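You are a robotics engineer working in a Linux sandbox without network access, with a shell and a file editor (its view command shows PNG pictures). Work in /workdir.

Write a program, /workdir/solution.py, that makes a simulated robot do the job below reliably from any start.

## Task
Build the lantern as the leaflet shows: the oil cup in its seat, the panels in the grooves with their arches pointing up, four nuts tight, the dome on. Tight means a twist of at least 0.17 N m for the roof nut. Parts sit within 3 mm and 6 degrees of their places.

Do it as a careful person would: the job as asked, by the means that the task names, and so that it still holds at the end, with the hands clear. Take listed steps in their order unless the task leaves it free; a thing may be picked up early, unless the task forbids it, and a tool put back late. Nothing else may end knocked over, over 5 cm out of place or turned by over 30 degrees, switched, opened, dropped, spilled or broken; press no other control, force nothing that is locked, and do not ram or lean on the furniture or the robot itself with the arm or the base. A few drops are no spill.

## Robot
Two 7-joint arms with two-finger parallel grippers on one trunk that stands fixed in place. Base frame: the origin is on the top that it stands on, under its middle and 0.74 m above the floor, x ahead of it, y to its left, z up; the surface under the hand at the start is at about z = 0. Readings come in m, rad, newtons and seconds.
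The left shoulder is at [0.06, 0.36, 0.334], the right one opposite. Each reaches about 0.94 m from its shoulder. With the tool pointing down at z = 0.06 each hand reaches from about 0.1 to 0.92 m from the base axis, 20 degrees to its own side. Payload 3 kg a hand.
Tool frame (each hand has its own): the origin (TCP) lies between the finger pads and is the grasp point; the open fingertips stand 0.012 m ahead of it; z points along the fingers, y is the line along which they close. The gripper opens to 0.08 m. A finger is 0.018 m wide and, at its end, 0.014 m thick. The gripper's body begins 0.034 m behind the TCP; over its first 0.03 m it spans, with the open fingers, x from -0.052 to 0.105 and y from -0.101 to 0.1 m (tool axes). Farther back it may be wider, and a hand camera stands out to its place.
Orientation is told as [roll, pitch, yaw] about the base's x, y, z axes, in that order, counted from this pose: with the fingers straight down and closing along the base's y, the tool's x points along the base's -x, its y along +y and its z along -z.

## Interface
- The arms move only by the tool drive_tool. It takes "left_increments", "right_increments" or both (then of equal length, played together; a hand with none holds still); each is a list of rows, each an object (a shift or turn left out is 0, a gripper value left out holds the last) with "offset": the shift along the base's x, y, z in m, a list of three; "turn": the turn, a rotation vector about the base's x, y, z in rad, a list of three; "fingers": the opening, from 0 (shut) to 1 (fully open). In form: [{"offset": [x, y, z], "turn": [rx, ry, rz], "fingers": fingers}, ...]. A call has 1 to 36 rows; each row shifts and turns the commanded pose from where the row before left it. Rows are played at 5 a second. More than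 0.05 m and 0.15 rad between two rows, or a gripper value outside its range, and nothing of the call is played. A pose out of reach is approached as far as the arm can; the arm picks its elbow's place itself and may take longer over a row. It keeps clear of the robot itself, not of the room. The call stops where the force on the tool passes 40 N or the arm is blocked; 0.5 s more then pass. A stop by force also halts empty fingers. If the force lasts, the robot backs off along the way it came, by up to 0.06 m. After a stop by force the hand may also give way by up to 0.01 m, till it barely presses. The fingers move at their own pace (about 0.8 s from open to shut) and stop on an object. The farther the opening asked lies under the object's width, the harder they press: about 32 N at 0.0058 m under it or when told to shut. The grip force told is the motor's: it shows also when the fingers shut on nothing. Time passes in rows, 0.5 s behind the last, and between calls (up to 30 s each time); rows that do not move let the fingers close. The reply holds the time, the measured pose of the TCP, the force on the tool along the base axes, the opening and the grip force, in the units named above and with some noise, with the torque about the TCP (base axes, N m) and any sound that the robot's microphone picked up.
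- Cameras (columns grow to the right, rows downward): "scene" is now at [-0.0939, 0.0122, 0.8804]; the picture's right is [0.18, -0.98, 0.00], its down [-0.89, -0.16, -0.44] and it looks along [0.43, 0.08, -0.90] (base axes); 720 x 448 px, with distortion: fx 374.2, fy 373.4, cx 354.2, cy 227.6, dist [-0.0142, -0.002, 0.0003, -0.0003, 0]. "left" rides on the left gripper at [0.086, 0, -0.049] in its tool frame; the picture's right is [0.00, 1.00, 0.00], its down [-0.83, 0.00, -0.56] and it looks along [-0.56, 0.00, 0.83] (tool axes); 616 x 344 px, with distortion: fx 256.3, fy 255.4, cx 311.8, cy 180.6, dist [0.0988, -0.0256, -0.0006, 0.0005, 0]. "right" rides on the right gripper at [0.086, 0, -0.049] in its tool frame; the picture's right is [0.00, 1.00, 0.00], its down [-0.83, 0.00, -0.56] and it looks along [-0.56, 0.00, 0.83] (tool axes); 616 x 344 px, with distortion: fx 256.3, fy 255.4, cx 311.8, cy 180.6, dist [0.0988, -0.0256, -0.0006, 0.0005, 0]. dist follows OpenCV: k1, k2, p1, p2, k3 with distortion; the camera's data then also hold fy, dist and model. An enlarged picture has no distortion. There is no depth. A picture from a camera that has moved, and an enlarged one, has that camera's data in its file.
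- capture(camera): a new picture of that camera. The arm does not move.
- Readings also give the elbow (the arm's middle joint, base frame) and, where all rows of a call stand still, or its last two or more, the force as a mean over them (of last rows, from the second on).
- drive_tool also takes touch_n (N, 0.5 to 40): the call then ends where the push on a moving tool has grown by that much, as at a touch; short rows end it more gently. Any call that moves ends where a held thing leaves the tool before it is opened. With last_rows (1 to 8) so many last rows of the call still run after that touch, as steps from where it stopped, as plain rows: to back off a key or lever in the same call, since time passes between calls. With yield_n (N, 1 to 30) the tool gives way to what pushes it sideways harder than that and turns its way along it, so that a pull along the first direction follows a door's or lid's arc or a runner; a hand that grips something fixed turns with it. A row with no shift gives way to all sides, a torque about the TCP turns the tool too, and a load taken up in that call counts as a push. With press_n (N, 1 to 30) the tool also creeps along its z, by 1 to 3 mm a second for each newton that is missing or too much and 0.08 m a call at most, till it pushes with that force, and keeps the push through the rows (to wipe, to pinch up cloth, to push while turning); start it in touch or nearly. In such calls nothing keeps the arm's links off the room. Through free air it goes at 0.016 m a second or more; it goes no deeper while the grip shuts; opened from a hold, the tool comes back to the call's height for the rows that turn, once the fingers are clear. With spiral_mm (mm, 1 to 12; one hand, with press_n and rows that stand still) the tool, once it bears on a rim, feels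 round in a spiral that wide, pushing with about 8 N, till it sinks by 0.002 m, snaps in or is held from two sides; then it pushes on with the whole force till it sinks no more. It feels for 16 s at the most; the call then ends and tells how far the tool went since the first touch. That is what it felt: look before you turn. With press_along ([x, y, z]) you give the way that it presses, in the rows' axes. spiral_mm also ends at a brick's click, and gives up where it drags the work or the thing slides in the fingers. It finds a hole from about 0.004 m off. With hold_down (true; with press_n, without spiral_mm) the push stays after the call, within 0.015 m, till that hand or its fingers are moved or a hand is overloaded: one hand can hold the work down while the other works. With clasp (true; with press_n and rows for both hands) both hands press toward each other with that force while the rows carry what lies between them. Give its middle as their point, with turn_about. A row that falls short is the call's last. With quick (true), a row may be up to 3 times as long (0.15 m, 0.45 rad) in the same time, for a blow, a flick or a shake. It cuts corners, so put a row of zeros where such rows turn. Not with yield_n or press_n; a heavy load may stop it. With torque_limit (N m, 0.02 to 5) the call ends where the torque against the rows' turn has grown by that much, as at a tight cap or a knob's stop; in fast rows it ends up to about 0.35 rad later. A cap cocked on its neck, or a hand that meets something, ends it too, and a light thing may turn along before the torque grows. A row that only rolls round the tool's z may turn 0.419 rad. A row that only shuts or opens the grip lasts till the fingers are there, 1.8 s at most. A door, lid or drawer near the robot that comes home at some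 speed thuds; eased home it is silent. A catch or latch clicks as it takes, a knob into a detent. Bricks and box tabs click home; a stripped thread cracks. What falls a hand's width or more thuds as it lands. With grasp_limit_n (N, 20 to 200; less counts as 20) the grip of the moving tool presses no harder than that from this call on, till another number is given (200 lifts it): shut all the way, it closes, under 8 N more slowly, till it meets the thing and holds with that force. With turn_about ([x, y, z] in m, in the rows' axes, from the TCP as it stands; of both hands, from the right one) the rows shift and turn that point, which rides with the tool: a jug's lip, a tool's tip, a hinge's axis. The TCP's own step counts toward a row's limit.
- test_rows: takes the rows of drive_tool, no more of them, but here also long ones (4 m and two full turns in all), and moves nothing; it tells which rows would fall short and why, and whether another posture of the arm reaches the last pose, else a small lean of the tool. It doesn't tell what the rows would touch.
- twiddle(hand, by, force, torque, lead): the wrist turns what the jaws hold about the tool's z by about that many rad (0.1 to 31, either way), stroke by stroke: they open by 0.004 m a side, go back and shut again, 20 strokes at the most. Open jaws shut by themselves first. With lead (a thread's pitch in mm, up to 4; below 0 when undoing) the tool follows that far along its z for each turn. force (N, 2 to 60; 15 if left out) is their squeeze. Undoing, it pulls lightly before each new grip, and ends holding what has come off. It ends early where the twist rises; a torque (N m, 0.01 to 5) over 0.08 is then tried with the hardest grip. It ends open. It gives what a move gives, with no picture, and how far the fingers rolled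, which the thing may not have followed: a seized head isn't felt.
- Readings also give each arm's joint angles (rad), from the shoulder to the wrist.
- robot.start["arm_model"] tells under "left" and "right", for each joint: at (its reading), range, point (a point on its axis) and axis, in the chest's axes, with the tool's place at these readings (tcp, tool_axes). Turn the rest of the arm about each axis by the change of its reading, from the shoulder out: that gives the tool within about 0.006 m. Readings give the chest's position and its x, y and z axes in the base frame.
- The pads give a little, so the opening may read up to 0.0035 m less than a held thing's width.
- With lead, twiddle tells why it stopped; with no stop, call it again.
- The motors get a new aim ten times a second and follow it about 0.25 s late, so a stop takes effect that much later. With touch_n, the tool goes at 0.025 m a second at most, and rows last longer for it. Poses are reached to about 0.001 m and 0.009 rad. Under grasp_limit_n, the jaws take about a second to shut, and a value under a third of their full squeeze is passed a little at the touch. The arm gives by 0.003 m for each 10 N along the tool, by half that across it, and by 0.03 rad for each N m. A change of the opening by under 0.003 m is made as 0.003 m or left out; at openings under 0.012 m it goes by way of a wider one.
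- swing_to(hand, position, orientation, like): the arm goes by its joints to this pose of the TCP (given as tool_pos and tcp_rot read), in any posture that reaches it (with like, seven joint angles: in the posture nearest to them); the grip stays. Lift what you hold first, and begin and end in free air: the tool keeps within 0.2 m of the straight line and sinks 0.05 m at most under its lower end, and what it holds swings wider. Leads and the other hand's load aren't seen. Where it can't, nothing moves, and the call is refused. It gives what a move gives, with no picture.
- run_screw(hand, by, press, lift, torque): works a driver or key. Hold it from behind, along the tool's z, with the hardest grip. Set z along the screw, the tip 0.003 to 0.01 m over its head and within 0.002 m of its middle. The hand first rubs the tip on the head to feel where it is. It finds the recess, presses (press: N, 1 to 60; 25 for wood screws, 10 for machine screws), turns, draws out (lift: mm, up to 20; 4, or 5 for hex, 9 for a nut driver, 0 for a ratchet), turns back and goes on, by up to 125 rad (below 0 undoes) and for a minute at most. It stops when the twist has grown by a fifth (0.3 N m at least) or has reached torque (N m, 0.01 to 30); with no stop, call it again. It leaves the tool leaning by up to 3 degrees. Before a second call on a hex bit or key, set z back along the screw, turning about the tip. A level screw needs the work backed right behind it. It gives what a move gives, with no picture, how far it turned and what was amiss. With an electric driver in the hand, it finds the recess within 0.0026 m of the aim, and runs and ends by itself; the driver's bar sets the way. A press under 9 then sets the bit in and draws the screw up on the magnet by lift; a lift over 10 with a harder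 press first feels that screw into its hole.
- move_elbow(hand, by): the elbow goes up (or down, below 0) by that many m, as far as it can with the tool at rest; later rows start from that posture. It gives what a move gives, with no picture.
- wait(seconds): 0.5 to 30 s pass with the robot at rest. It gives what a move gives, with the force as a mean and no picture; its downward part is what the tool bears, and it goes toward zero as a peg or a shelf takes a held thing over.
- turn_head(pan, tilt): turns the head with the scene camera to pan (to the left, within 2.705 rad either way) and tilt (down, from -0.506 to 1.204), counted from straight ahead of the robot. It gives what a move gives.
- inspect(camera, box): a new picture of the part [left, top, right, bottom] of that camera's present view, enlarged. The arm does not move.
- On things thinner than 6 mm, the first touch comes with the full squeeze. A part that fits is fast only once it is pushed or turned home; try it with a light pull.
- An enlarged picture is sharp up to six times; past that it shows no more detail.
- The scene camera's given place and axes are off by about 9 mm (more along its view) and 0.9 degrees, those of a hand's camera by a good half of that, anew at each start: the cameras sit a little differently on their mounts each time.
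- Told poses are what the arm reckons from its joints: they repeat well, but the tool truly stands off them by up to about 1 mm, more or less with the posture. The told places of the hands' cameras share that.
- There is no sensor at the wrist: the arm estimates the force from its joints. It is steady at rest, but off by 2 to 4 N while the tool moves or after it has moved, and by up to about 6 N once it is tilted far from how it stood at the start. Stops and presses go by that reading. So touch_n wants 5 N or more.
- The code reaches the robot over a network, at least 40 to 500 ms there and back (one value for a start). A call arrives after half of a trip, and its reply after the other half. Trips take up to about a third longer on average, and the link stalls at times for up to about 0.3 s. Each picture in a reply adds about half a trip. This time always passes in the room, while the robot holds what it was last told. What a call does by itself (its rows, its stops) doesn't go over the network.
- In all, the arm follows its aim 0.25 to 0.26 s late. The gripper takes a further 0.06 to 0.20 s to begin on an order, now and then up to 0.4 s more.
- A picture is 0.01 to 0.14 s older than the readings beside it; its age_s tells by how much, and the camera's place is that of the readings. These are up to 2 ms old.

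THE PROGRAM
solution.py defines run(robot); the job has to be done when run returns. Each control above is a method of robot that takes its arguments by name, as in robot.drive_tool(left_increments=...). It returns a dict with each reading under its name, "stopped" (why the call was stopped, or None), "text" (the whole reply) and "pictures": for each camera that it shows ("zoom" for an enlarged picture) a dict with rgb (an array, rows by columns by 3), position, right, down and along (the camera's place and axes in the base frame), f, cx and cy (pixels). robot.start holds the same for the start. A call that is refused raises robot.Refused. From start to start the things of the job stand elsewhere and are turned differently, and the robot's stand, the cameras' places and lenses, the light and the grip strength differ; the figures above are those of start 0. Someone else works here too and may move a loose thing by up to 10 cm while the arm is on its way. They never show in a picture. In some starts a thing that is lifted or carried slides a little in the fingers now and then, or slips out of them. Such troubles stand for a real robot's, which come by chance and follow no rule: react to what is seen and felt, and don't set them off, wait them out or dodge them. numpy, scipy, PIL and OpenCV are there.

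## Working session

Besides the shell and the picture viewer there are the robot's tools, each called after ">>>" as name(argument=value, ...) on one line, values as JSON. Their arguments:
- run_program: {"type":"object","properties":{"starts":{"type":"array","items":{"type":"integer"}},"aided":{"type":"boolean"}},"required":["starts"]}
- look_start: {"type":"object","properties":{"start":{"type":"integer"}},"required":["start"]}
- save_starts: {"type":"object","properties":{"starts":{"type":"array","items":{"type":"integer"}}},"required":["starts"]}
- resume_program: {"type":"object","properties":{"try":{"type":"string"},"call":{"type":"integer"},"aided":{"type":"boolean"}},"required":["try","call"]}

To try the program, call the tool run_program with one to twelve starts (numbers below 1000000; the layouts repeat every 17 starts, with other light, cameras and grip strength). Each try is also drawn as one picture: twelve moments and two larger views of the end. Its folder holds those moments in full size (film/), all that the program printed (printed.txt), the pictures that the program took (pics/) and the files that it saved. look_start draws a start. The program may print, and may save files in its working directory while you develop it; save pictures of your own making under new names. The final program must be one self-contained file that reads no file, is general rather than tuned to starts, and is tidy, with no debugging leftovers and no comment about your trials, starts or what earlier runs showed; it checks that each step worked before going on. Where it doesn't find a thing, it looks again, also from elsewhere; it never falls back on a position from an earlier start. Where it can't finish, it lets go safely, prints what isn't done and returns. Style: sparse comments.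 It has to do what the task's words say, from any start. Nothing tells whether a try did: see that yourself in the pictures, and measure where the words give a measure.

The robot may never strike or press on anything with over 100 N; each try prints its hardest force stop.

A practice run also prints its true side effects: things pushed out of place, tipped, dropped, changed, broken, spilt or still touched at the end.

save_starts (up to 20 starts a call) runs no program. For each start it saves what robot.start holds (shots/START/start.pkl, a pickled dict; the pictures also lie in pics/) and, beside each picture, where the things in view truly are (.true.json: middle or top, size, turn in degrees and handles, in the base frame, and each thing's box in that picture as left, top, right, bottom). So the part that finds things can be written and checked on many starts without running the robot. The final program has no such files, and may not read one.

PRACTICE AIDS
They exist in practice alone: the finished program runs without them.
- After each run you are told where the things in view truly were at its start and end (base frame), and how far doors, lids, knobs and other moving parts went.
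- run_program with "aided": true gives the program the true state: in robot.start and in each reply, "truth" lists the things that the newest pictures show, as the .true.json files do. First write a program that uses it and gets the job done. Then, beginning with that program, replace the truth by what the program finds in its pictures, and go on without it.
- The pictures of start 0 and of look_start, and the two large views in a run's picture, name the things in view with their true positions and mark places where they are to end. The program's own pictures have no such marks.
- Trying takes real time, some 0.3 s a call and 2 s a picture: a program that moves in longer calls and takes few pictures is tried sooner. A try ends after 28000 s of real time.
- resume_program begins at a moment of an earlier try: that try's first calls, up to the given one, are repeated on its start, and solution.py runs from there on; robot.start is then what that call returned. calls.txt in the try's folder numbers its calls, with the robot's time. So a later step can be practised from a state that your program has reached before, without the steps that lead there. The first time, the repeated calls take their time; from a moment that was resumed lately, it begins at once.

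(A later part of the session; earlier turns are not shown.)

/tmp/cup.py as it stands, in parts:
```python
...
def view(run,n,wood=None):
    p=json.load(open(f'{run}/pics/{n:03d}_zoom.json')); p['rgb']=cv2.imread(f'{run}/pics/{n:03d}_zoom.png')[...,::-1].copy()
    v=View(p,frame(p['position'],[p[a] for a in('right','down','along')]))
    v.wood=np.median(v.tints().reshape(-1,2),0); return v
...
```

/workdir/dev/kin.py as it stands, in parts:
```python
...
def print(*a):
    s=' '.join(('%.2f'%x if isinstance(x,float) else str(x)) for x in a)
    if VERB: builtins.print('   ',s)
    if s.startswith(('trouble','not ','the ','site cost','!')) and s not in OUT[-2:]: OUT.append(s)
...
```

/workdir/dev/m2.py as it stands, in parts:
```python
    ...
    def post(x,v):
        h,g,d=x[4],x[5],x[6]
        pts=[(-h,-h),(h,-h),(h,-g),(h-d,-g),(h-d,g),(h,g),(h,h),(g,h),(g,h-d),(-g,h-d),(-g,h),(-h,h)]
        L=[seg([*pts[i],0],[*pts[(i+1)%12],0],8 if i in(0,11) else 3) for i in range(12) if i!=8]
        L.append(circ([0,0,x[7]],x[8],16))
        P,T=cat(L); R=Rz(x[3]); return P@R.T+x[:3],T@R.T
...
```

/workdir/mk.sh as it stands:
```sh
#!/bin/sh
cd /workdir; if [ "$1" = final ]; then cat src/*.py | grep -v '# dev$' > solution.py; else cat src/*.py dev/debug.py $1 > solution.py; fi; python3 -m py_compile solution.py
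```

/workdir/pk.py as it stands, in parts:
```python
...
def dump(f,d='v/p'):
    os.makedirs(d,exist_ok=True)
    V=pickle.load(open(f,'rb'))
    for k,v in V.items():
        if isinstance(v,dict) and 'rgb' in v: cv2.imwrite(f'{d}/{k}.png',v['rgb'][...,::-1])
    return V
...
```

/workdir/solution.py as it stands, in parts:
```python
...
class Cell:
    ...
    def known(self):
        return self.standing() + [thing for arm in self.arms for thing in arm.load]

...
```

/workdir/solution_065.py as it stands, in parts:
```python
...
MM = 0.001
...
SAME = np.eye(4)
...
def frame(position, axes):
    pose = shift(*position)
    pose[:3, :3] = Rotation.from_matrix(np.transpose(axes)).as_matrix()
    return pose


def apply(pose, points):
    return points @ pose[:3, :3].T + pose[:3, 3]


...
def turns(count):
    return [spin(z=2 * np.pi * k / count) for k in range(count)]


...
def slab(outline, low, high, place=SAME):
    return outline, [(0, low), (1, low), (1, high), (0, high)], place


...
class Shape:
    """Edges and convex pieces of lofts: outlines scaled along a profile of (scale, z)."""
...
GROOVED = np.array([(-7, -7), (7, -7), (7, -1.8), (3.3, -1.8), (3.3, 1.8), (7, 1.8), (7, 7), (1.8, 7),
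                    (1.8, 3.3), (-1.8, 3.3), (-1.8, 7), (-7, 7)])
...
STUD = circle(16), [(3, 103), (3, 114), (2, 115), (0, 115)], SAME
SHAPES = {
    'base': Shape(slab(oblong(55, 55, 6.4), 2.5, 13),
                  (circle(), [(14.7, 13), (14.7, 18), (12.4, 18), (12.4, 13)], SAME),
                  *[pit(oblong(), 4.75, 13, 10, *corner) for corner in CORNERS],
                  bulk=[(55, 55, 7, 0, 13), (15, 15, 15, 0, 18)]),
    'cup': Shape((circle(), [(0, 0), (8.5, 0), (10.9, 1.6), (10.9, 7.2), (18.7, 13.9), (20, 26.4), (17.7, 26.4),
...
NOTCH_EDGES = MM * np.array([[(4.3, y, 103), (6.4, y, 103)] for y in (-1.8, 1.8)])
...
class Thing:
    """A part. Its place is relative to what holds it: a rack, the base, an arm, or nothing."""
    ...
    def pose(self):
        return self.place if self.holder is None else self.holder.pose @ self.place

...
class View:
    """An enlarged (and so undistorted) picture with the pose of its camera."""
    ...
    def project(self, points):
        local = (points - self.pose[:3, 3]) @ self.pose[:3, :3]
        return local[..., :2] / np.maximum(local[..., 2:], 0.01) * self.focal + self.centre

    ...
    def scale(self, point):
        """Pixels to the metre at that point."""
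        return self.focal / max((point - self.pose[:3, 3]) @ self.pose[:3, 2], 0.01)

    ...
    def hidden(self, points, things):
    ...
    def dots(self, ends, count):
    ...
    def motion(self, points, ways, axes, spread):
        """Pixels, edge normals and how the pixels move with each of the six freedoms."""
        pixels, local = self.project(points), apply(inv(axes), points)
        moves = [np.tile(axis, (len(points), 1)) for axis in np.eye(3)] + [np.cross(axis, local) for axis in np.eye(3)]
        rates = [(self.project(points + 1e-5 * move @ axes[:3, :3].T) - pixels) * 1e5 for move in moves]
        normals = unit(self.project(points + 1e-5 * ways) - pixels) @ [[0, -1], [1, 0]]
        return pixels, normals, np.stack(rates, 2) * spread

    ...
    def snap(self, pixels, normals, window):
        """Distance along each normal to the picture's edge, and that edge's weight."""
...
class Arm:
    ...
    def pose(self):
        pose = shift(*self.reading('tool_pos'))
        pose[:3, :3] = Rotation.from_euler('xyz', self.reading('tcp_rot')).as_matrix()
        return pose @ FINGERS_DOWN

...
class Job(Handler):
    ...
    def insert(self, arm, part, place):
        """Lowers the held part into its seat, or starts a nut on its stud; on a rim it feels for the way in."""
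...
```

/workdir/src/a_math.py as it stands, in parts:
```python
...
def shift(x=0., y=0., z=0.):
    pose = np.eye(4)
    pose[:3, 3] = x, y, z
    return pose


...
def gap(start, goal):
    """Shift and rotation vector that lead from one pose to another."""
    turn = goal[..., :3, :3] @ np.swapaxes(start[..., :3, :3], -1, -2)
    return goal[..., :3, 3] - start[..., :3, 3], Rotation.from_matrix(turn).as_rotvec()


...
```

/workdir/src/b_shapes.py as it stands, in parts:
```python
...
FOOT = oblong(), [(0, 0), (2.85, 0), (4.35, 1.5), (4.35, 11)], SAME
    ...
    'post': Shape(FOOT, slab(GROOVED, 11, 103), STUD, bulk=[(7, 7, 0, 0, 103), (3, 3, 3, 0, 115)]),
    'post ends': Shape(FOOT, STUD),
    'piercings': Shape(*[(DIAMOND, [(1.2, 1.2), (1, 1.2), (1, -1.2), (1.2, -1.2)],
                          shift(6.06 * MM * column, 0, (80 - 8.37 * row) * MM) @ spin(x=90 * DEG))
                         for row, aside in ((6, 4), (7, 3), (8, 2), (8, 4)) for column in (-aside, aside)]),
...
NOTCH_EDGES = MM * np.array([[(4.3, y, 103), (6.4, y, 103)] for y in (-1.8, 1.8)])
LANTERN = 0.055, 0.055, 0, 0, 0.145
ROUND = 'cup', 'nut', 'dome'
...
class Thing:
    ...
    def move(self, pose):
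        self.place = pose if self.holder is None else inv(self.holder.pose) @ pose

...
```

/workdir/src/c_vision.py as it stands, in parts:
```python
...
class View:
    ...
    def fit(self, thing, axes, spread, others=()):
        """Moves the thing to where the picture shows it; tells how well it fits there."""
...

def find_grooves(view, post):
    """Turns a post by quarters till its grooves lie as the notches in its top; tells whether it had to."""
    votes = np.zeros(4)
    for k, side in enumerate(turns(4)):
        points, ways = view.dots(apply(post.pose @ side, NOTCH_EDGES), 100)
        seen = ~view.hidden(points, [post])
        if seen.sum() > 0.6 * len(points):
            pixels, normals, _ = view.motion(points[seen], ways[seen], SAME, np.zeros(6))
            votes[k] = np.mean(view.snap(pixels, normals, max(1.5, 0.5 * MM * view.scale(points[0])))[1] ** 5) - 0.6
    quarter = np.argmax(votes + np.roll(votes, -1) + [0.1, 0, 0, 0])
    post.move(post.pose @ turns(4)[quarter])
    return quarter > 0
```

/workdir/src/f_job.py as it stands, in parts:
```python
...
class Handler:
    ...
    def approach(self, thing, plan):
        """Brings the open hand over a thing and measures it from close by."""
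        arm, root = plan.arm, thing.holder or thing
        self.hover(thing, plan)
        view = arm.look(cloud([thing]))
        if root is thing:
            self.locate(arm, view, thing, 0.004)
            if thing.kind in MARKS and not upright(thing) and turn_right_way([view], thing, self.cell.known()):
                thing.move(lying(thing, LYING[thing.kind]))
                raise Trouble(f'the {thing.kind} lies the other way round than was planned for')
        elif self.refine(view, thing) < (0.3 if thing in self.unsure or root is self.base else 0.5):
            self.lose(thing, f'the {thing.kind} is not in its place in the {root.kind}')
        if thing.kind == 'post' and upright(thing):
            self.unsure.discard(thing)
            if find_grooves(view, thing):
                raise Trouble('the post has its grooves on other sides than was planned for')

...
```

```bash
cd /workdir && cat > dev/grooveev.py <<'E'
import sys,json,pickle,numpy as np,cv2
sys.path.insert(0,'/workdir')
from solution_065 import *
D=pickle.load(open('/tmp/gs0.pkl','rb'))+pickle.load(open('/tmp/gs1.pkl','rb'))
def load(f):
    j=json.load(open(f)); pose=frame(j['position'],[j['right'],j['down'],j['along']])
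    return View(dict(j,rgb=cv2.imread(f[:-4]+'png')[...,::-1]),pose)
def old(view,post):
    votes=np.full(4,np.nan)
    for k, side in enumerate(turns(4)):
        points, ways = view.dots(apply(post.pose @ side, NOTCH_EDGES), 100)
        seen = ~view.hidden(points, [post])
        if seen.sum() > 0.6 * len(points):
            pixels, normals, _ = view.motion(points[seen], ways[seen], SAME, np.zeros(6))
            votes[k] = np.mean(view.snap(pixels, normals, max(1.5, 0.5 * MM * view.scale(points[0])))[1] ** 5) - 0.6
    return votes
def margin(v):
    v=np.nan_to_num(v); s=v+np.roll(v,-1); return s[0]-s[1:].max()
if __name__=='__main__':
    R=[]
    for f,T,sup in D:
        v=load(f); post=Thing('post',T); w=old(v,post)
        facing=np.argmax([apply(inv(T@t),v.pose[:3,3])[0] for t in turns(4)])
        R.append((margin(w),f,np.round(w,2),facing,round(sup,2)))
    R.sort(key=lambda r:r[0])
    for r in R[:24]: print(round(r[0],2),r[1][5:-10],*r[2:])
    print(np.percentile([r[0] for r in R],[5,10,25,50]).round(2))
E
python3 dev/grooveev.py
```

```text
-0.04 043_start64/pics/490 [ nan 0.34  nan 0.38] 2 0.6
0.01 047_start94/pics/442 [  nan  0.38 -0.01 -0.6 ] 2 0.76
0.07 046_start83/pics/348 [  nan  0.38 -0.07 -0.6 ] 2 0.73
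0.08 059_start213/pics/298 [  nan  0.38 -0.08 -0.6 ] 2 0.78
0.08 044_start77/pics/348 [  nan  0.38 -0.08 -0.6 ] 2 0.76
0.12 039_start60/pics/235 [  nan  0.38 -0.12 -0.6 ] 2 0.77
0.14 053_start117/pics/340 [  nan  0.38 -0.14 -0.6 ] 2 0.71
0.16 032_start3/pics/298 [  nan  0.38 -0.16 -0.6 ] 2 0.78
0.16 060_start213/pics/238 [  nan  0.38 -0.16 -0.6 ] 2 0.77
0.17 065_start228/pics/292 [  nan  0.37 -0.17 -0.6 ] 2 0.72
0.18 033_start9/pics/277 [  nan  0.38 -0.18 -0.6 ] 2 0.73
0.19 060_start213/pics/267 [  nan  0.38 -0.19 -0.6 ] 2 0.77
0.19 039_start64/pics/346 [ 0.19  0.3    nan -0.6 ] 0 0.78
0.21 065_start229/pics/435 [ 0.35  0.21 -0.6    nan] 1 0.79
0.22 047_start92/pics/311 [  nan  0.37 -0.22 -0.6 ] 2 0.74
0.22 065_start230/pics/288 [  nan  0.39 -0.22 -0.6 ] 2 0.76
0.23 059_start213/pics/269 [  nan  0.38 -0.23 -0.6 ] 2 0.76
0.24 065_start231/pics/276 [  nan  0.38 -0.24 -0.6 ] 2 0.78
0.24 041_start68/pics/276 [ 0.34  0.24 -0.6    nan] 1 0.72
0.24 065_start230/pics/260 [  nan  0.39 -0.24 -0.6 ] 2 0.77
0.25 053_start109/pics/339 [  nan  0.38 -0.25 -0.6 ] 2 0.74
0.25 057_start204/pics/246 [ 0.34  0.25 -0.6    nan] 1 0.71
0.25 033_start14/pics/230 [ 0.38  0.25 -0.13   nan] 1 0.78
0.25 047_start97/pics/250 [ 0.34  0.25 -0.6    nan] 1 0.63
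[0.25 0.29 0.33 0.36]
```

```bash
cd /workdir && python3 - <<'E'
import sys; sys.path.insert(0,'dev')
from grooveev import *
for f,T,sup in D:
    if '065_start231' in f or '065_start229' in f:
        print(f[5:-10],np.round(old(load(f),Thing('post',T)),2),round(sup,2), T[:3,3].round(4))
E
awk '$1>=262 && $1<=280' runs/065_start231/calls.txt | tr '\n' ';'; grep -n 'rack' src/c_vision.py src/e_cell.py | head
```

```text
065_start229/pics/346 [ 0.36  0.36 -0.6    nan] 0.7 [0.2132 0.2677 0.0101]
065_start229/pics/372 [ 0.37  0.36 -0.6    nan] 0.74 [0.187  0.2228 0.01  ]
065_start229/pics/399 [ 0.38  0.37 -0.6    nan] 0.71 [0.1615 0.1774 0.0111]
065_start229/pics/428 [ 0.37  0.25 -0.59   nan] 0.77 [0.136  0.1318 0.0095]
065_start229/pics/435 [ 0.35  0.21 -0.6    nan] 0.79 [0.136  0.1317 0.0094]
065_start229/pics/443 [ 0.35   nan -0.6  -0.6 ] 0.76 [0.1347 0.1264 0.0102]
065_start231/pics/276 [  nan  0.38 -0.24 -0.6 ] 0.78 [0.2785 0.3372 0.0072]
065_start231/pics/304 [ 0.36  0.33 -0.6    nan] 0.66 [0.2645 0.2953 0.0083]
065_start231/pics/313 [ 0.34  0.3  -0.6    nan] 0.68 [0.2648 0.2955 0.0084]
065_start231/pics/342 [ 0.34  0.33 -0.6    nan] 0.65 [0.2494 0.2452 0.0087]
065_start231/pics/372 [ 0.34   nan -0.6  -0.6 ] 0.73 [0.2391 0.1888 0.009 ]
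262 427.0 s drive_tool;263 427.1 s inspect;264 430.2 s swing_to;265 432.4 s swing_to;266 432.6 s inspect;267 434.3 s drive_tool;268 434.4 s inspect;269 435.9 s drive_tool;270 437.3 s drive_tool;271 438.6 s drive_tool;272 441.2 s swing_to;273 442.4 s swing_to;274 442.6 s inspect;275 444.4 s drive_tool;276 444.6 s inspect;277 445.6 s drive_tool;278 448.1 s drive_tool;279 449.3 s drive_tool;280 450.1 s drive_tool;src/c_vision.py:176:        things = [member for member in thing.family() if member is thing or thing.kind != 'panel rack']
```

```bash
cd /workdir && cat > dev/groovepert.py <<'E'
import sys; sys.path.insert(0,'dev')
from grooveev import *
rng=np.random.default_rng(int(sys.argv[1])); out=[]
for i,(f,T,sup) in enumerate(D):
    if i%2!=int(sys.argv[1]) or sup<0.62: continue
    v=load(f)
    for _ in range(12 if '065_start231/pics/3' in f or '065_start229/pics/4' in f else 2):
        e=rng.normal(size=3)*[1.3,1.3,1.0]*MM
        post=Thing('post',shift(*e)@T)
        s=v.fit(post,post.pose,[0.001, 0.001, 0, 0.015, 0.015, 0.1],[])
        out.append((f,T,post.pose,s,e))
pickle.dump(out,open(f'/tmp/gp{sys.argv[1]}.pkl','wb'))
E
time (OMP_NUM_THREADS=1 python3 dev/groovepert.py 0 & OMP_NUM_THREADS=1 python3 dev/groovepert.py 1; wait)
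python3 - <<'E'
import sys; sys.path.insert(0,'dev')
from grooveev import *
P=pickle.load(open('/tmp/gp0.pkl','rb'))+pickle.load(open('/tmp/gp1.pkl','rb'))
R=[]
for f,T,Q,s,e in P:
    if s<0.5: continue
    w=old(load(f),Thing('post',Q))
    top=np.array([0,0,.103])
    R.append((margin(w),f,np.round(w,2),round(s,2),(apply(inv(T)@Q,top)-top).round(4)*1000,round(np.degrees(gap(T,Q)[1][2]),1)))
R.sort(key=lambda r:r[0])
print(len(R),sum(r[0]<-0.1 for r in R),sum(r[0]<0.1 for r in R))
for r in R[:22]: print(round(r[0],2),r[1][5:-10],*r[2:])
E
```

```text
856 15 31
-0.62 065_start229/pics/428 [-0.24 -0.6  -0.23   nan] 0.71 [0.2 0.9 2.2] 2.1
-0.6 065_start229/pics/428 [-0.23 -0.6  -0.24   nan] 0.68 [0.1 0.6 1.8] 0.5
-0.6 065_start229/pics/428 [ 0.26 -0.6  -0.23   nan] 0.68 [-0.   0.   1.1] -0.2
-0.56 065_start229/pics/435 [-0.22  0.08  0.34   nan] 0.71 [-0.   0.  -1.7] -0.6
-0.32 065_start229/pics/435 [ 0.07 -0.32  0.04   nan] 0.71 [0.4 1.5 1.7] 2.4
-0.29 034_start0/pics/299 [-0.04 -0.29 -0.6    nan] 0.64 [-0.  -1.5  1.1] -0.5
-0.26 065_start233/pics/343 [-0.19 -0.25 -0.18   nan] 0.51 [-0.  -2.8  2. ] -1.1
-0.26 065_start231/pics/313 [-0.2  -0.25 -0.19   nan] 0.58 [ 0.1 -4.   1.5] 1.9
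-0.23 057_start204/pics/276 [-0.12 -0.23 -0.6    nan] 0.55 [ 0.1 -2.   0.8] 0.1
-0.19 065_start229/pics/435 [ 0.06 -0.19  0.02   nan] 0.73 [0.2 1.2 1.8] 1.7
-0.18 039_start66/pics/251 [-0.12 -0.18 -0.6    nan] 0.61 [ 0.  -2.2  0.4] -1.2
-0.18 034_start0/pics/299 [-0.24 -0.17 -0.22   nan] 0.63 [-0.1 -1.4  2.4] -1.8
-0.14 059_start221/pics/282 [-0.36 -0.11 -0.33   nan] 0.56 [-0.1 -2.   2.3] -1.9
-0.12 065_start233/pics/313 [-0.11 -0.12 -0.59   nan] 0.56 [-0.1 -0.2 -2. ] -1.2
-0.11 046_start89/pics/307 [-0.19 -0.11 -0.6    nan] 0.5 [-0.   2.6 -0.7] -0.6
-0.06 059_start212/pics/419 [-0.45 -0.01 -0.4    nan] 0.56 [-0.  -2.1  1.4] 0.1
-0.01 056_start203/pics/470 [-0.11 -0.01 -0.6    nan] 0.67 [-0.1  0.  -1.9] -0.3
-0.0 053_start117/pics/283 [-0.6   0.14 -0.6    nan] 0.56 [ 0.2 -0.7  0.7] 2.1
-0.0 052_start99/pics/432 [-0.18 -0.   -0.6    nan] 0.52 [-0.  2. -1.] 0.2
0.0 047_start96/pics/390 [-0.6   0.24 -0.6    nan] 0.57 [ 0.   1.4 -1. ] -0.4
0.0 065_start229/pics/435 [ 0.35  0.   -0.03   nan] 0.77 [ 0.3  0.1 -1.6] 2.3
0.0 039_start60/pics/184 [ nan -0.6 -0.6 -0.6] 0.62 [-0.1 -0.  -2.2] -0.1
real	0m27.242s
user	0m51.824s
sys	0m0.944s
```

```bash
cd /workdir && cat > dev/groovenew.py <<'E'
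import sys; sys.path.insert(0,'dev')
from grooveev import *
import solution_065 as S
S.SHAPES['post top']=Shape(slab(GROOVED,93,103),STUD)
P=pickle.load(open('/tmp/gp0.pkl','rb'))+pickle.load(open('/tmp/gp1.pkl','rb'))
PATCH=MM*np.array([[(x,y+dy,103) for x in (4.4,5.2,6) for dy in (-.7,0,.7)] for y in (0,-3.6,3.6)])
def contrast(view,pose):
    votes=np.full(4,np.nan); top=Thing('post top',pose)
    for k,side in enumerate(turns(4)):
        pts=apply(pose@side,PATCH)
        if view.hidden(pts[0]+[0,0,2e-4],[top]).mean()<0.4:
            val=cv2.remap(view.image,view.project(pts).astype(np.float32),None,cv2.INTER_LINEAR)
            seen=~view.hidden(pts.reshape(-1,3)+[0,0,2e-4],[top]).reshape(3,-1)
            lev=np.array([np.median(v[s].mean(1)) if s.any() else np.nan for v,s in zip(val,seen)])
            votes[k]=np.nanmin(lev[1:])-lev[0]
    return votes
out=[]
for i,(f,T,Q,s,e) in enumerate(P):
    if s<0.5 or i%2!=int(sys.argv[1]): continue
    v=load(f); tr=[]
    for t in turns(4):
        top=Thing('post top',Q@t)
        sup=v.fit(top,frame(apply(Q,np.array([0,0,.103])),v.pose[:3,:3].T),[.004,.003,.002,0,0,0],[])
        tr.append((sup,top.pose@inv(t)))
    best=max(tr,key=lambda t:t[0])[1]
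    out.append((f,[t[0] for t in tr],old(v,Thing('post',best)),contrast(v,best),best,T))
pickle.dump(out,open(f'/tmp/gn{sys.argv[1]}.pkl','wb'))
E
time (OMP_NUM_THREADS=1 python3 dev/groovenew.py 0 & OMP_NUM_THREADS=1 python3 dev/groovenew.py 1; wait)
python3 - <<'E'
import sys; sys.path.insert(0,'dev')
from grooveev import *
N=pickle.load(open('/tmp/gn0.pkl','rb'))+pickle.load(open('/tmp/gn1.pkl','rb'))
m=np.array([margin(n[2]) for n in N]); print('edge',np.percentile(m,[0,1,5,25,50]).round(2),(m<-.1).sum(),(m<.1).sum())
sm=np.array([n[1][0]-max(n[1][1:]) for n in N]); print('sup',np.percentile(sm,[0,1,5,25,50]).round(2))
C=np.array([n[3] for n in N])
print('notch',np.nanpercentile(C[:,:2],[0,.5,1,5,25,50]).round(2)); print('plain',np.nanpercentile(C[:,2:],[0,5,50,95,99,99.5,100]).round(2))
for i in np.argsort(np.nanmin(C[:,:2],1))[:6].tolist()+np.argsort(-np.nan_to_num(np.nanmax(C[:,2:],1)))[:6].tolist()+np.argsort(m)[:6].tolist(): print(N[i][0][5:-10],np.round(N[i][1],2),N[i][2].round(2),N[i][3].round(2))
E
```

```text
edge [-0.04  0.1   0.22  0.33  0.36] 0 9
sup [-0.02 -0.    0.01  0.03  0.05]
notch [-1.26  0.29  0.8   1.81  2.65  3.32]
plain [-1.09 -0.58 -0.14  2.25  3.13  3.49  4.1 ]
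065_start229/pics/428 [0.46 0.33 0.29 0.44] [ 0.17  0.36 -0.6    nan] [-1.26  0.29 -0.02   nan]
056_start203/pics/440 [0.65 0.6  0.5  0.57] [ 0.23  0.08 -0.6  -0.6 ] [ 1.41 -0.04  0.23 -0.27]
056_start203/pics/440 [0.66 0.59 0.5  0.57] [ 0.23  0.09 -0.6  -0.6 ] [ 1.4  -0.04  0.22 -0.27]
059_start220/pics/333 [0.68 0.6  0.51 0.6 ] [ 0.12  0.28 -0.6  -0.6 ] [ 0.92 -0.02  0.27 -0.24]
059_start220/pics/333 [0.72 0.63 0.54 0.63] [ 0.11  0.29 -0.6  -0.6 ] [ 0.89  0.01  0.24 -0.22]
039_start67/pics/246 [0.73 0.65 0.56 0.61] [ 0.36  0.26 -0.6  -0.6 ] [ 2.55  0.28  0.14 -0.37]
047_start94/pics/442 [0.45 0.41 0.38 0.4 ] [  nan  0.38  0.04 -0.6 ] [  nan  7.84  4.1  -0.2 ]
047_start94/pics/442 [0.66 0.59 0.53 0.6 ] [  nan  0.38 -0.08 -0.6 ] [  nan  7.9   3.8  -0.25]
060_start213/pics/267 [0.66 0.55 0.5  0.59] [  nan  0.38 -0.18 -0.6 ] [  nan  7.75  3.72 -0.27]
060_start213/pics/267 [0.66 0.57 0.53 0.59] [  nan  0.38 -0.14 -0.6 ] [  nan  7.73  3.68 -0.27]
059_start213/pics/298 [0.66 0.59 0.53 0.59] [  nan  0.38 -0.02 -0.6 ] [  nan  7.96  3.6  -0.03]
059_start213/pics/298 [0.66 0.58 0.51 0.58] [  nan  0.38 -0.05 -0.6 ] [  nan  7.96  3.59 -0.03]
047_start94/pics/442 [0.45 0.41 0.38 0.4 ] [  nan  0.38  0.04 -0.6 ] [  nan  7.84  4.1  -0.2 ]
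059_start213/pics/298 [0.66 0.59 0.53 0.59] [  nan  0.38 -0.02 -0.6 ] [  nan  7.96  3.6  -0.03]
059_start213/pics/298 [0.66 0.58 0.51 0.58] [  nan  0.38 -0.05 -0.6 ] [  nan  7.96  3.59 -0.03]
046_start83/pics/348 [0.66 0.57 0.54 0.61] [  nan  0.38 -0.07 -0.6 ] [  nan  6.6   2.9  -0.57]
046_start83/pics/348 [0.66 0.56 0.53 0.61] [  nan  0.38 -0.07 -0.6 ] [  nan  6.59  2.88 -0.55]
047_start94/pics/442 [0.66 0.59 0.53 0.6 ] [  nan  0.38 -0.08 -0.6 ] [  nan  7.9   3.8  -0.25]
real	1m35.847s
user	3m1.609s
sys	0m1.547s
```

```bash
cd /workdir && python3 - <<'E'
import sys; sys.path.insert(0,'dev')
from grooveev import *
N=pickle.load(open('/tmp/gn0.pkl','rb'))+pickle.load(open('/tmp/gn1.pkl','rb'))
SIDE=MM*np.array([[(7,y,80),(7,y,101)] for y in (-1.8,1.8)])
def side(view,post,power=5):
    votes=np.full(4,np.nan)
    for k, s in enumerate(turns(4)):
        points, ways = view.dots(apply(post.pose @ s, SIDE), 100)
        if len(points) and apply(inv(post.pose@s),view.pose[:3,3])[0]>0.03:
            pixels, normals, _ = view.motion(points, ways, SAME, np.zeros(6))
            votes[k] = np.mean(view.snap(pixels, normals, max(1.5, 0.5 * MM * view.scale(points[0])))[1])
    return votes
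V=np.array([side(load(n[0]),Thing('post',n[4])) for n in N])
print('groove',np.nanpercentile(V[:,:2],[0,.5,1,5,25,50]).round(2),np.isfinite(V[:,:2]).sum()); print('plain',np.nanpercentile(V[:,2:],[0,5,50,95,99,99.5,100]).round(2),np.isfinite(V[:,2:]).sum())
E_=np.array([n[2] for n in N]); SU=np.array([n[1] for n in N])
for a,b in ((0,0),(0,3),(1,0),(1,3),(0,5)):
    v=np.nan_to_num(E_)+a*np.nan_to_num(V-0.4); s=v+np.roll(v,-1,1)+b*SU
    m=s[:,0]-s[:,1:].max(1); print(a,b,np.percentile(m,[0,.5,1,5,25,50]).round(2))
E
```

```text
groove [0.53 0.68 0.68 0.74 0.85 0.89] 436
plain [0.01 0.01 0.05 0.14 0.17 0.17 0.18] 396
0 0 [-0.04  0.08  0.1   0.22  0.33  0.36]
0 3 [0.07 0.25 0.29 0.34 0.42 0.5 ]
1 0 [0.28 0.4  0.46 0.6  0.75 0.86]
1 3 [0.39 0.63 0.64 0.73 0.89 1.  ]
0 5 [0.14 0.27 0.3  0.37 0.49 0.62]
```

```bash
cd /workdir && python3 - <<'E'
import re
p='src/c_vision.py'; s=open(p).read()
a=s.index('def find_grooves'); b=s.index('    return quarter > 0\n')
s=s[:a]+'''def find_grooves(view, post, known):
    """Turns a post by quarters till its grooves lie as the view shows them; tells whether it had to."""
    tops = [Thing('post top', post.pose @ side) for side in turns(4)]
    supports = np.array([view.fit(top, view.pose, [0.004, 0.003, 0.002, 0, 0, 0]) for top in tops])
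    top, votes = tops[supports.argmax()], np.zeros(4)
    for k, side in enumerate(np.roll(turns(4), supports.argmax(), 0)):
        pose = top.pose @ side
        facing = apply(inv(pose), view.pose[:3, 3])[0] > 0.03
        for edges, power, even in ((NOTCH_EDGES, 5, 0.6), (GROOVE_EDGES, 1, 0.4))[:1 + facing]:
            points, ways = view.dots(apply(pose, edges), 100)
            seen = ~view.hidden(points, [top if thing is post else thing for thing in known])
            if seen.sum() > 0.6 * len(points):
                pixels, normals, _ = view.motion(points[seen], ways[seen], SAME, np.zeros(6))
                weights = view.snap(pixels, normals, max(1.5, 0.5 * MM * view.scale(points[0])))[1]
                votes[k] += np.mean(weights ** power) - even
    print('grooves', (votes + np.roll(votes, -1) + 3 * supports).round(2))  # dev
    quarter = np.argmax(votes + np.roll(votes, -1) + 3 * supports + [0.1, 0, 0, 0])
    post.move(post.pose @ turns(4)[quarter])
'''+s[b:]
open(p,'w').write(s)
p='src/b_shapes.py'; s=open(p).read()
s=s.replace("""    'post ends': Shape(FOOT, STUD),
""","""    'post ends': Shape(FOOT, STUD),
    'post top': Shape(slab(GROOVED, 93, 103), STUD),
""")
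s=s.replace("""LANTERN = 0.055""","""GROOVE_EDGES = MM * np.array([[(7, y, 80), (7, y, 101)] for y in (-1.8, 1.8)])
LANTERN = 0.055""")
open(p,'w').write(s)
p='src/f_job.py'; s=open(p).read()
s=s.replace("find_grooves(view, thing)","find_grooves(view, thing, self.cell.known())")
open(p,'w').write(s)
E
grep -n 'find_grooves' src/*.py dev/*.py | cut -c1-140; ./mk.sh final; cp solution.py /tmp/solnew.py
cat > dev/groovefin.py <<'E'
import sys; sys.path.insert(0,'dev'); sys.path.insert(0,'/tmp')
from grooveev import *
import solnew as N
P=pickle.load(open('/tmp/gp0.pkl','rb'))+pickle.load(open('/tmp/gp1.pkl','rb'))
bad=n=0
for i,(f,T,Q,s,e) in enumerate(P):
    if i%2!=int(sys.argv[1]) or s<0.45: continue
    v=load(f); k=(i//2)%4; post=N.Thing('post',Q@turns(4)[k]); n+=1
    r=N.find_grooves(v,post,[post])
    if norm(gap(post.pose,T)[1])>0.5 or r!=(k>0): bad+=1; print(f,k,s)
print(n,bad)
E
time (OMP_NUM_THREADS=1 python3 dev/groovefin.py 0 & OMP_NUM_THREADS=1 python3 dev/groovefin.py 1; wait)
```

```text
src/c_vision.py:389:def find_grooves(view, post, known):
src/f_job.py:261:            if find_grooves(view, thing, self.cell.known()):
dev/g1.py:1:# find_grooves on verify views of posts
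dev/g1.py:17:                post.move(b@turn); find_grooves(v,post); r+=str(int(round((heading(post.pose[:3,0])/DEG-u['yaw'])/90))%4)
dev/g1.py:18:            post.move(b@spin(z=round((u['yaw']*DEG-heading(b[:3,0]))/(np.pi/2))*np.pi/2)); find_grooves(v,post); out.append(r+'
dev/g2.py:1:# find_grooves on approach views of posts
dev/g2.py:19:                post.move(b@turn); find_grooves(v,post); r+=str(int(round((heading(post.pose[:3,0])/DEG-u['yaw'])/90))%4)
dev/g2.py:20:            post.move(b@spin(z=round((u['yaw']*DEG-heading(b[:3,0]))/(np.pi/2))*np.pi/2)); find_grooves(v,post); out.append(r+'
dev/kin.py:32:Job.refine=lambda s,*a:1; find_grooves=lambda *a:False
431 0
432 0
real	1m12.484s
user	2m18.803s
sys	0m2.462s
```

View /workdir/runs/065_start233/film.png

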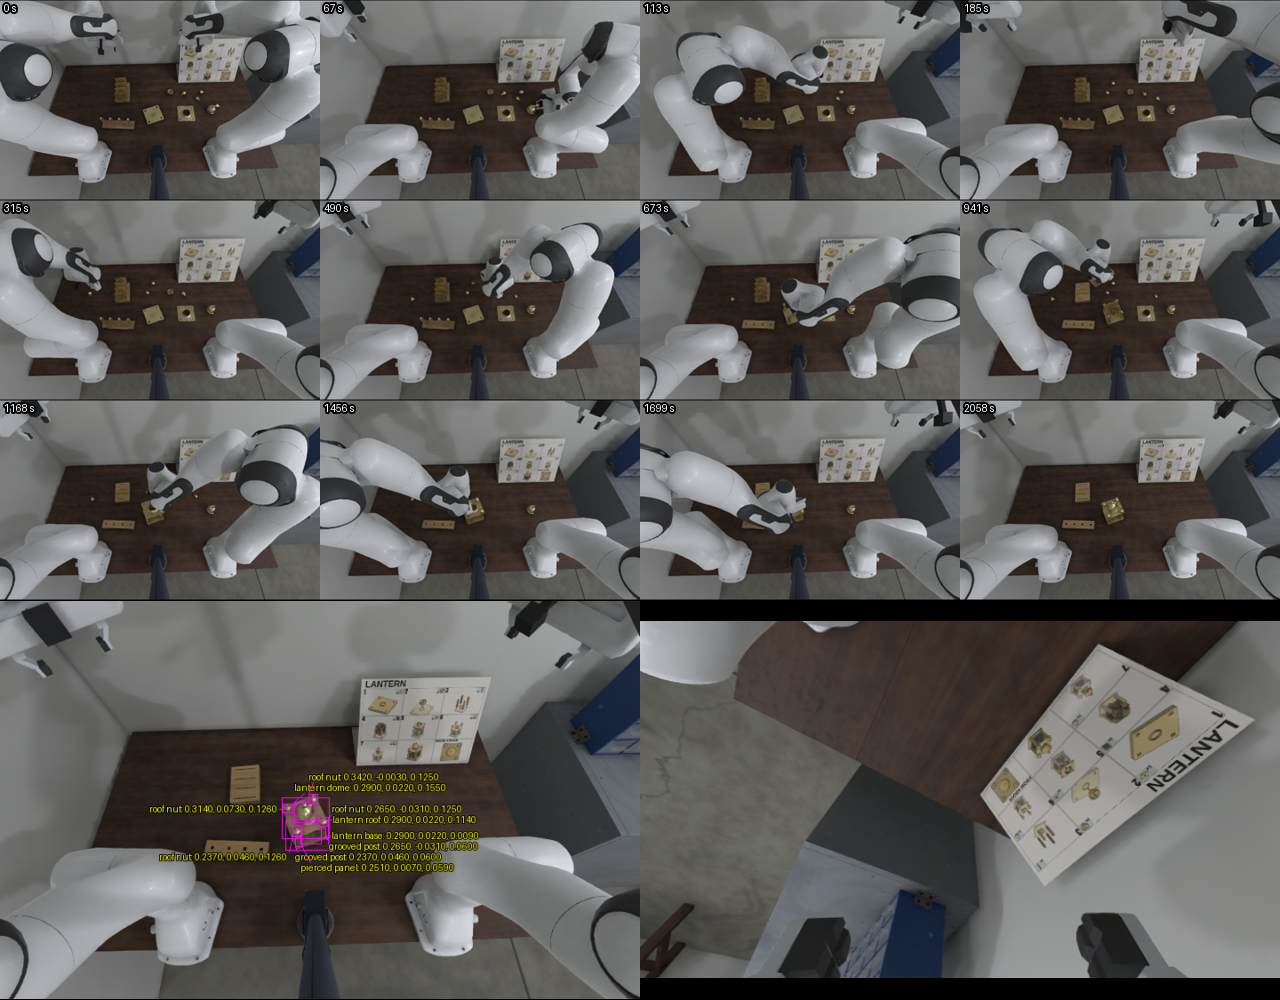

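```bash
cd /workdir && python3 - <<'E'
import glob,os,cv2,numpy as np
r='runs/065_start233'
pics=sorted(int(os.path.basename(p).split('_')[0]) for p in glob.glob(r+'/pics/*_zoom.png'))
calls=[l.split() for l in open(r+'/calls.txt') if 'inspect' in l]
sel=[(p,c) for p,c in zip(pics,calls) if 755<float(c[1])<1130]
print(len(sel))
L=[]
for p,c in sel[:60]:
    im=cv2.resize(cv2.imread(f'{r}/pics/{p:03d}_zoom.png'),(308,172),interpolation=cv2.INTER_AREA); cv2.putText(im,f'{p} c{c[0]} {float(c[1]):.0f}s',(3,14),0,.45,(0,255,255)); L.append(im)
L+=[L[0]*0]*(-len(L)%6)
cv2.imwrite('v/a.png',np.vstack([np.hstack(L[i:i+6]) for i in range(0,len(L),6)]))
E
sed -n 330,460p src/f_job.py
```

```text
47
    def shift_to(self, thing, pinches, seats, rest, limit):
        """Moves a thing to one of these places on the table; False if no arm can at less than this cost."""
        plan = self.choose(thing, pinches, seats, limit=limit)
        if plan.arm:
            self.approach(thing, plan)
            self.take(thing, plan)
            self.set_down(plan.arm, thing, seats, rest)
        return bool(plan.arm)

    def stand_up(self, thing, limit):
        """Sets a part upright in a roomy place; a lying one with the hand tilted one way, then the other."""
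        leans = (0,) if upright(thing) or thing.kind != 'nut' else (8, 16)
        stances = {lean: shift(z=8.6 * MM * np.sin(lean * DEG)) @ spin(y=lean * DEG) for lean in leans}
        seats = [(seat, cost + lean / 15) for lean in leans for seat, cost in self.table_seats(thing, stances[lean])]
        return self.shift_to(thing, MOVING[thing.kind], seats, SAME, limit)

    def lay_down(self, thing, limit):
        """Lays a part in a roomy place, turned so that a tilted hand can take it on from there."""
        rest, pinch = LYING[thing.kind], (MOVING if thing.kind in ROUND else MOUNTING)[thing.kind][-1]
        grasps = pinch.grasps(rest, [])[0]
        grasps = grasps[(tilt_of(grasps) < STEEPEST) & (np.abs((rest @ grasps)[:, 2, 1]) < 0.01)]
        seats, later = self.table_seats(thing, rest, 6), np.inf
        for arm in self.cell.arms:
            costs = self.placings(arm, thing, pinch, grasps, seats)[0]
            if thing.kind == 'panel':
                costs += 0.3 * self.placings(arm, thing, pinch, grasps, *self.vacancies(thing)[1:])[0].min(1)[:, None]
            later = np.minimum(later, costs.min(0))
        seats = [(seat, cost) for (seat, _), cost in zip(seats, later) if np.isfinite(cost)]
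        if thing.kind == 'cup':
            # From upside down the hand can't turn it all the way: it tips onto its side when let go.
            seats += [(seat @ inv(rest) @ grounded('cup', spin(y=106 * DEG)), cost + 1) for seat, cost in seats]
        # The seats fit one turn of a round part about its axis; upside down, any turn may be that one.
        poses = [thing.pose]
        if thing.kind in ROUND:
            poses = thing.pose @ turns(8) if thing.pose[2, 2] < -0.95 else [lying(thing, rest)]
        for pose in poses:
            thing.move(pose)
            if seats and self.shift_to(thing, MOVING[thing.kind], seats, rest, limit):
                return True
        return False

    def fetch(self, thing, limit):
        """Takes a part any way round and puts it in a roomy place."""
        return self.shift_to(thing, [ANYHOW], self.table_seats(thing, grounded(thing.kind, thing.pose)), None, limit)

    def make_room(self, thing):
        """Moves a loose part to a better place or attitude; False if no hand gets at it."""
        return not thing.holder and any(
            thing.kind != 'panel' and self.stand_up(thing, limit)
            or thing.kind in LYING and not upright(thing) and thing is not self.laid and self.lay_down(thing, limit)
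            or thing.kind == 'nut' and self.fetch(thing, limit) for limit in (5.3, np.inf))

    def open_ways(self, thing):
        """Short shifts over the table that nothing bars to a thing, those to the most room first."""
        balls, ways = placed(thing.pose, filling(thing)), np.insert(0.06 * circle(16), 2, 0, 1)
        tracks = balls + np.linspace(0, ways, 7, axis=1)[:, :, None]
        room = distance(tracks, self.cell.boxes([thing]) + self.cell.columns).min(2)
        ends = tracks[:, -1].mean(1)
        costs = norm(ends[:, :2] - MIDDLE, axis=1) - 3 * np.minimum(room[:, -1], 0.08) + RANDOM.uniform(0, 0.1, 16)
        fair = (room.min(1) > min(room[0, 0] - 0.003, 0.02)) & (ends[:, 1] > self.cell.right + 0.06)
        return [ways[k] for k in np.argsort(costs) if fair[k]]

    def rake(self, thing):
        """Pushes a loose part toward open ground with the shut fingers, or draws it with their tips on top of it."""
        balls, body = filling(thing), hand_balls(0)[8:]
        spots, low = placed(thing.pose, balls), cloud([thing])[:, 2].min()
        top = max(spots, key=lambda spot: spot[2] - 2 * norm((spot - spots.mean(0))[:2])) + [0, 0, balls[0, 3]]
        for way, behind in product(self.open_ways(thing), (True, False)[int(top[2] - low < 0.012):]):
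            back = behind * (0.025 - ((cloud([thing]) - top) @ unit(way)).min())
            tools = shift(*top - back * unit(way) - [0, 0, behind * (top[2] - low - 0.008)]) @ SHUT.poses
            way = way + back * unit(way) / 2
            paths = np.stack([shift(*way * part + [0, 0, up * (top[2] - low + 0.04)]) @ tools
                              for part, up in ((1, 1), (1, 0), (0.5, 0), (0, 0), (0, 1))], 1)
            clear = (distance(placed(tools, body), thing.boxes()) - body[:, 3]).min(1) > 0.003
            for arm in self.cell.arms:
                costs, postures = arm.rate(paths, 0, [thing])
                costs += np.where(clear, 2 * tilt_of(tools), np.inf)
                if np.isfinite(costs.min()):
                    self.cell.other(arm).park()
                    arm.travel(postures[costs.argmin()])
                    arm.go(shift(z=0.02) @ tools[costs.argmin()], opening=0)
                    self.mislay(thing)
                    arm.go(shift(z=-0.003 if behind else -0.015) @ tools[costs.argmin()], step=0.002, touch=6)
                    push = {'touch_n': 15} if behind else {'press_n': 6, 'press_along': [0, 0, -1]}
                    arm.drive([{'offset': (way / 20).tolist()}] * 20, **push)
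                    return True
        return False

    def clear_round(self, thing):
        """Moves a loose neighbour away from a thing; False if there is none left that a hand gets at."""
        for other in sorted(self.loose(), key=lambda other: norm(gap(thing.pose, other.pose)[0])):
            near = distance(cloud([thing]), other.boxes()).min() < 0.03 + 1.5 * cloud([other])[:, 2].max()
            if near and other is not thing and (thing, other) not in self.parted and self.make_room(other):
                self.parted.add((thing, other))
                return True
        return False
```

View /workdir/v/a.png

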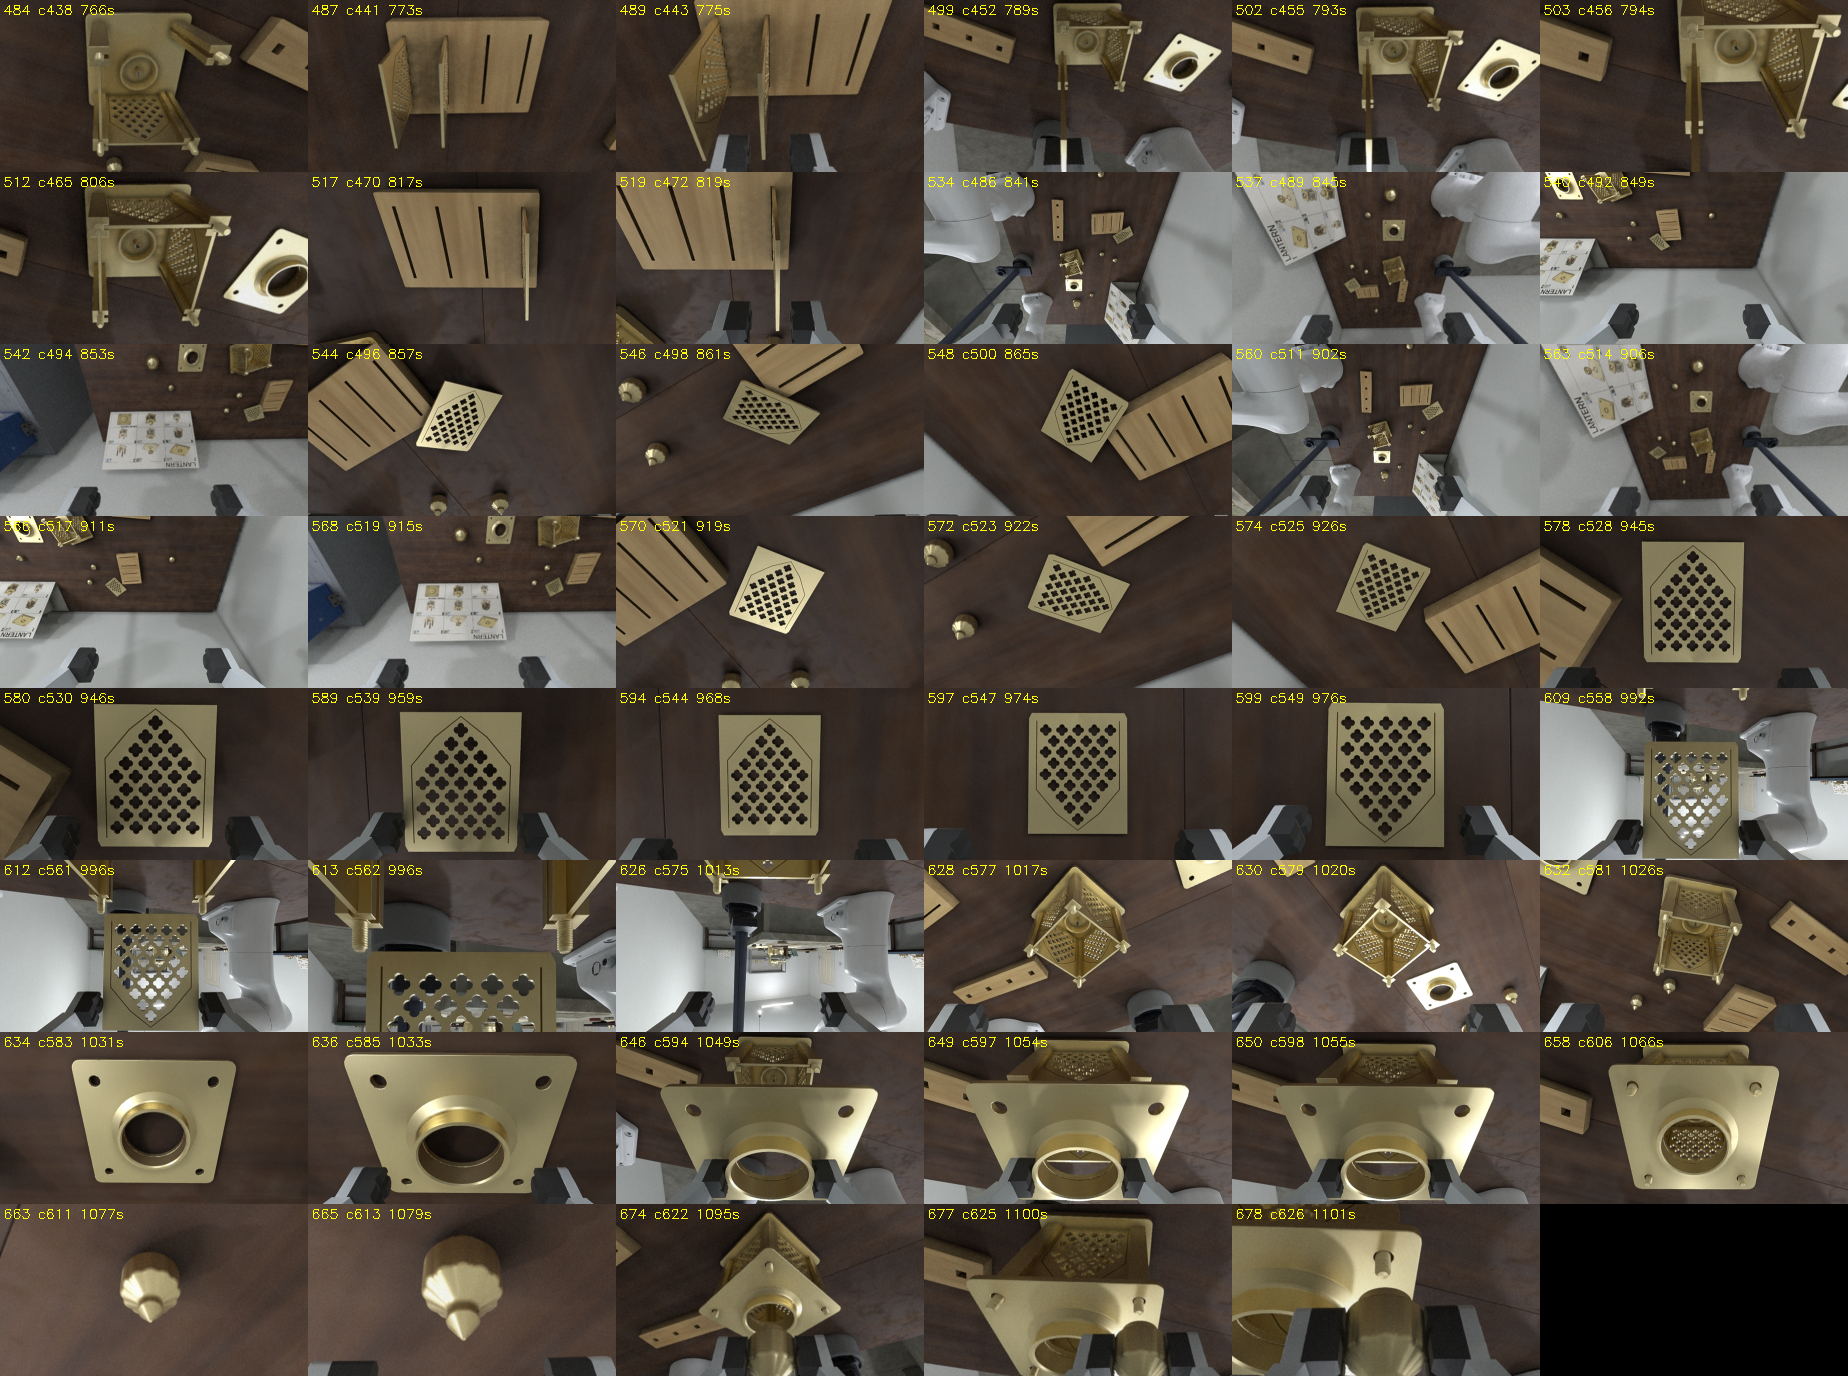

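```bash
cd /workdir && python3 - <<'E'
import glob,os,cv2,numpy as np
r='runs/065_start233'
pics=sorted(int(os.path.basename(p).split('_')[0]) for p in glob.glob(r+'/pics/*_zoom.png'))
calls=[l.split() for l in open(r+'/calls.txt') if 'inspect' in l]
sel=[(p,c) for p,c in zip(pics,calls) if 40<float(c[1])<400]
print(len(sel))
L=[]
for p,c in sel[:54]:
    im=cv2.resize(cv2.imread(f'{r}/pics/{p:03d}_zoom.png'),(308,172),interpolation=cv2.INTER_AREA); cv2.putText(im,f'{p} c{c[0]} {float(c[1]):.0f}s',(3,14),0,.45,(0,255,255)); L.append(im)
L+=[L[0]*0]*(-len(L)%6)
cv2.imwrite('v/a.png',np.vstack([np.hstack(L[i:i+6]) for i in range(0,len(L),6)]))
E
sed -n 20,134p src/d_arm.py | grep -n 'def drive' -A62 | cut -d- -f2- | head -5; grep -n '    def ' src/d_arm.py | cut -c1-90
```

```text
38
38:    def __init__(self, model, chest):
56:    def links(self, joints):
66:    def tool(self, joints):
69:    def balls(self, joints):
72:    def jacobian(self, joints):
79:    def solve(self, joints, goals, rounds=8):
91:    def guesses(self, goals):
109:    def __init__(self, name, cell):
118:    def reading(self, key):
122:    def pose(self):
128:    def joints(self):
132:    def opening(self):
135:    def look(self, points=None, margin=0.01):
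155:    def calibrate(self):
170:    def drive(self, rows, **options):
174:    def grip(self, opening):
177:    def go(self, goal, step=0.04, opening=None, touch=None):
193:    def rise(self, height, **options):
196:    def swing(self, joints):
212:    def room(self, joints, boxes, their_joints):
224:    def rate(self, paths, opening, spare=(), least=0.002):
259:    def route(self, start, goal):
265:        def room(joints):
270:        def clear(joints):
295:    def travel(self, goal):
303:    def park(self, roll=None):
```

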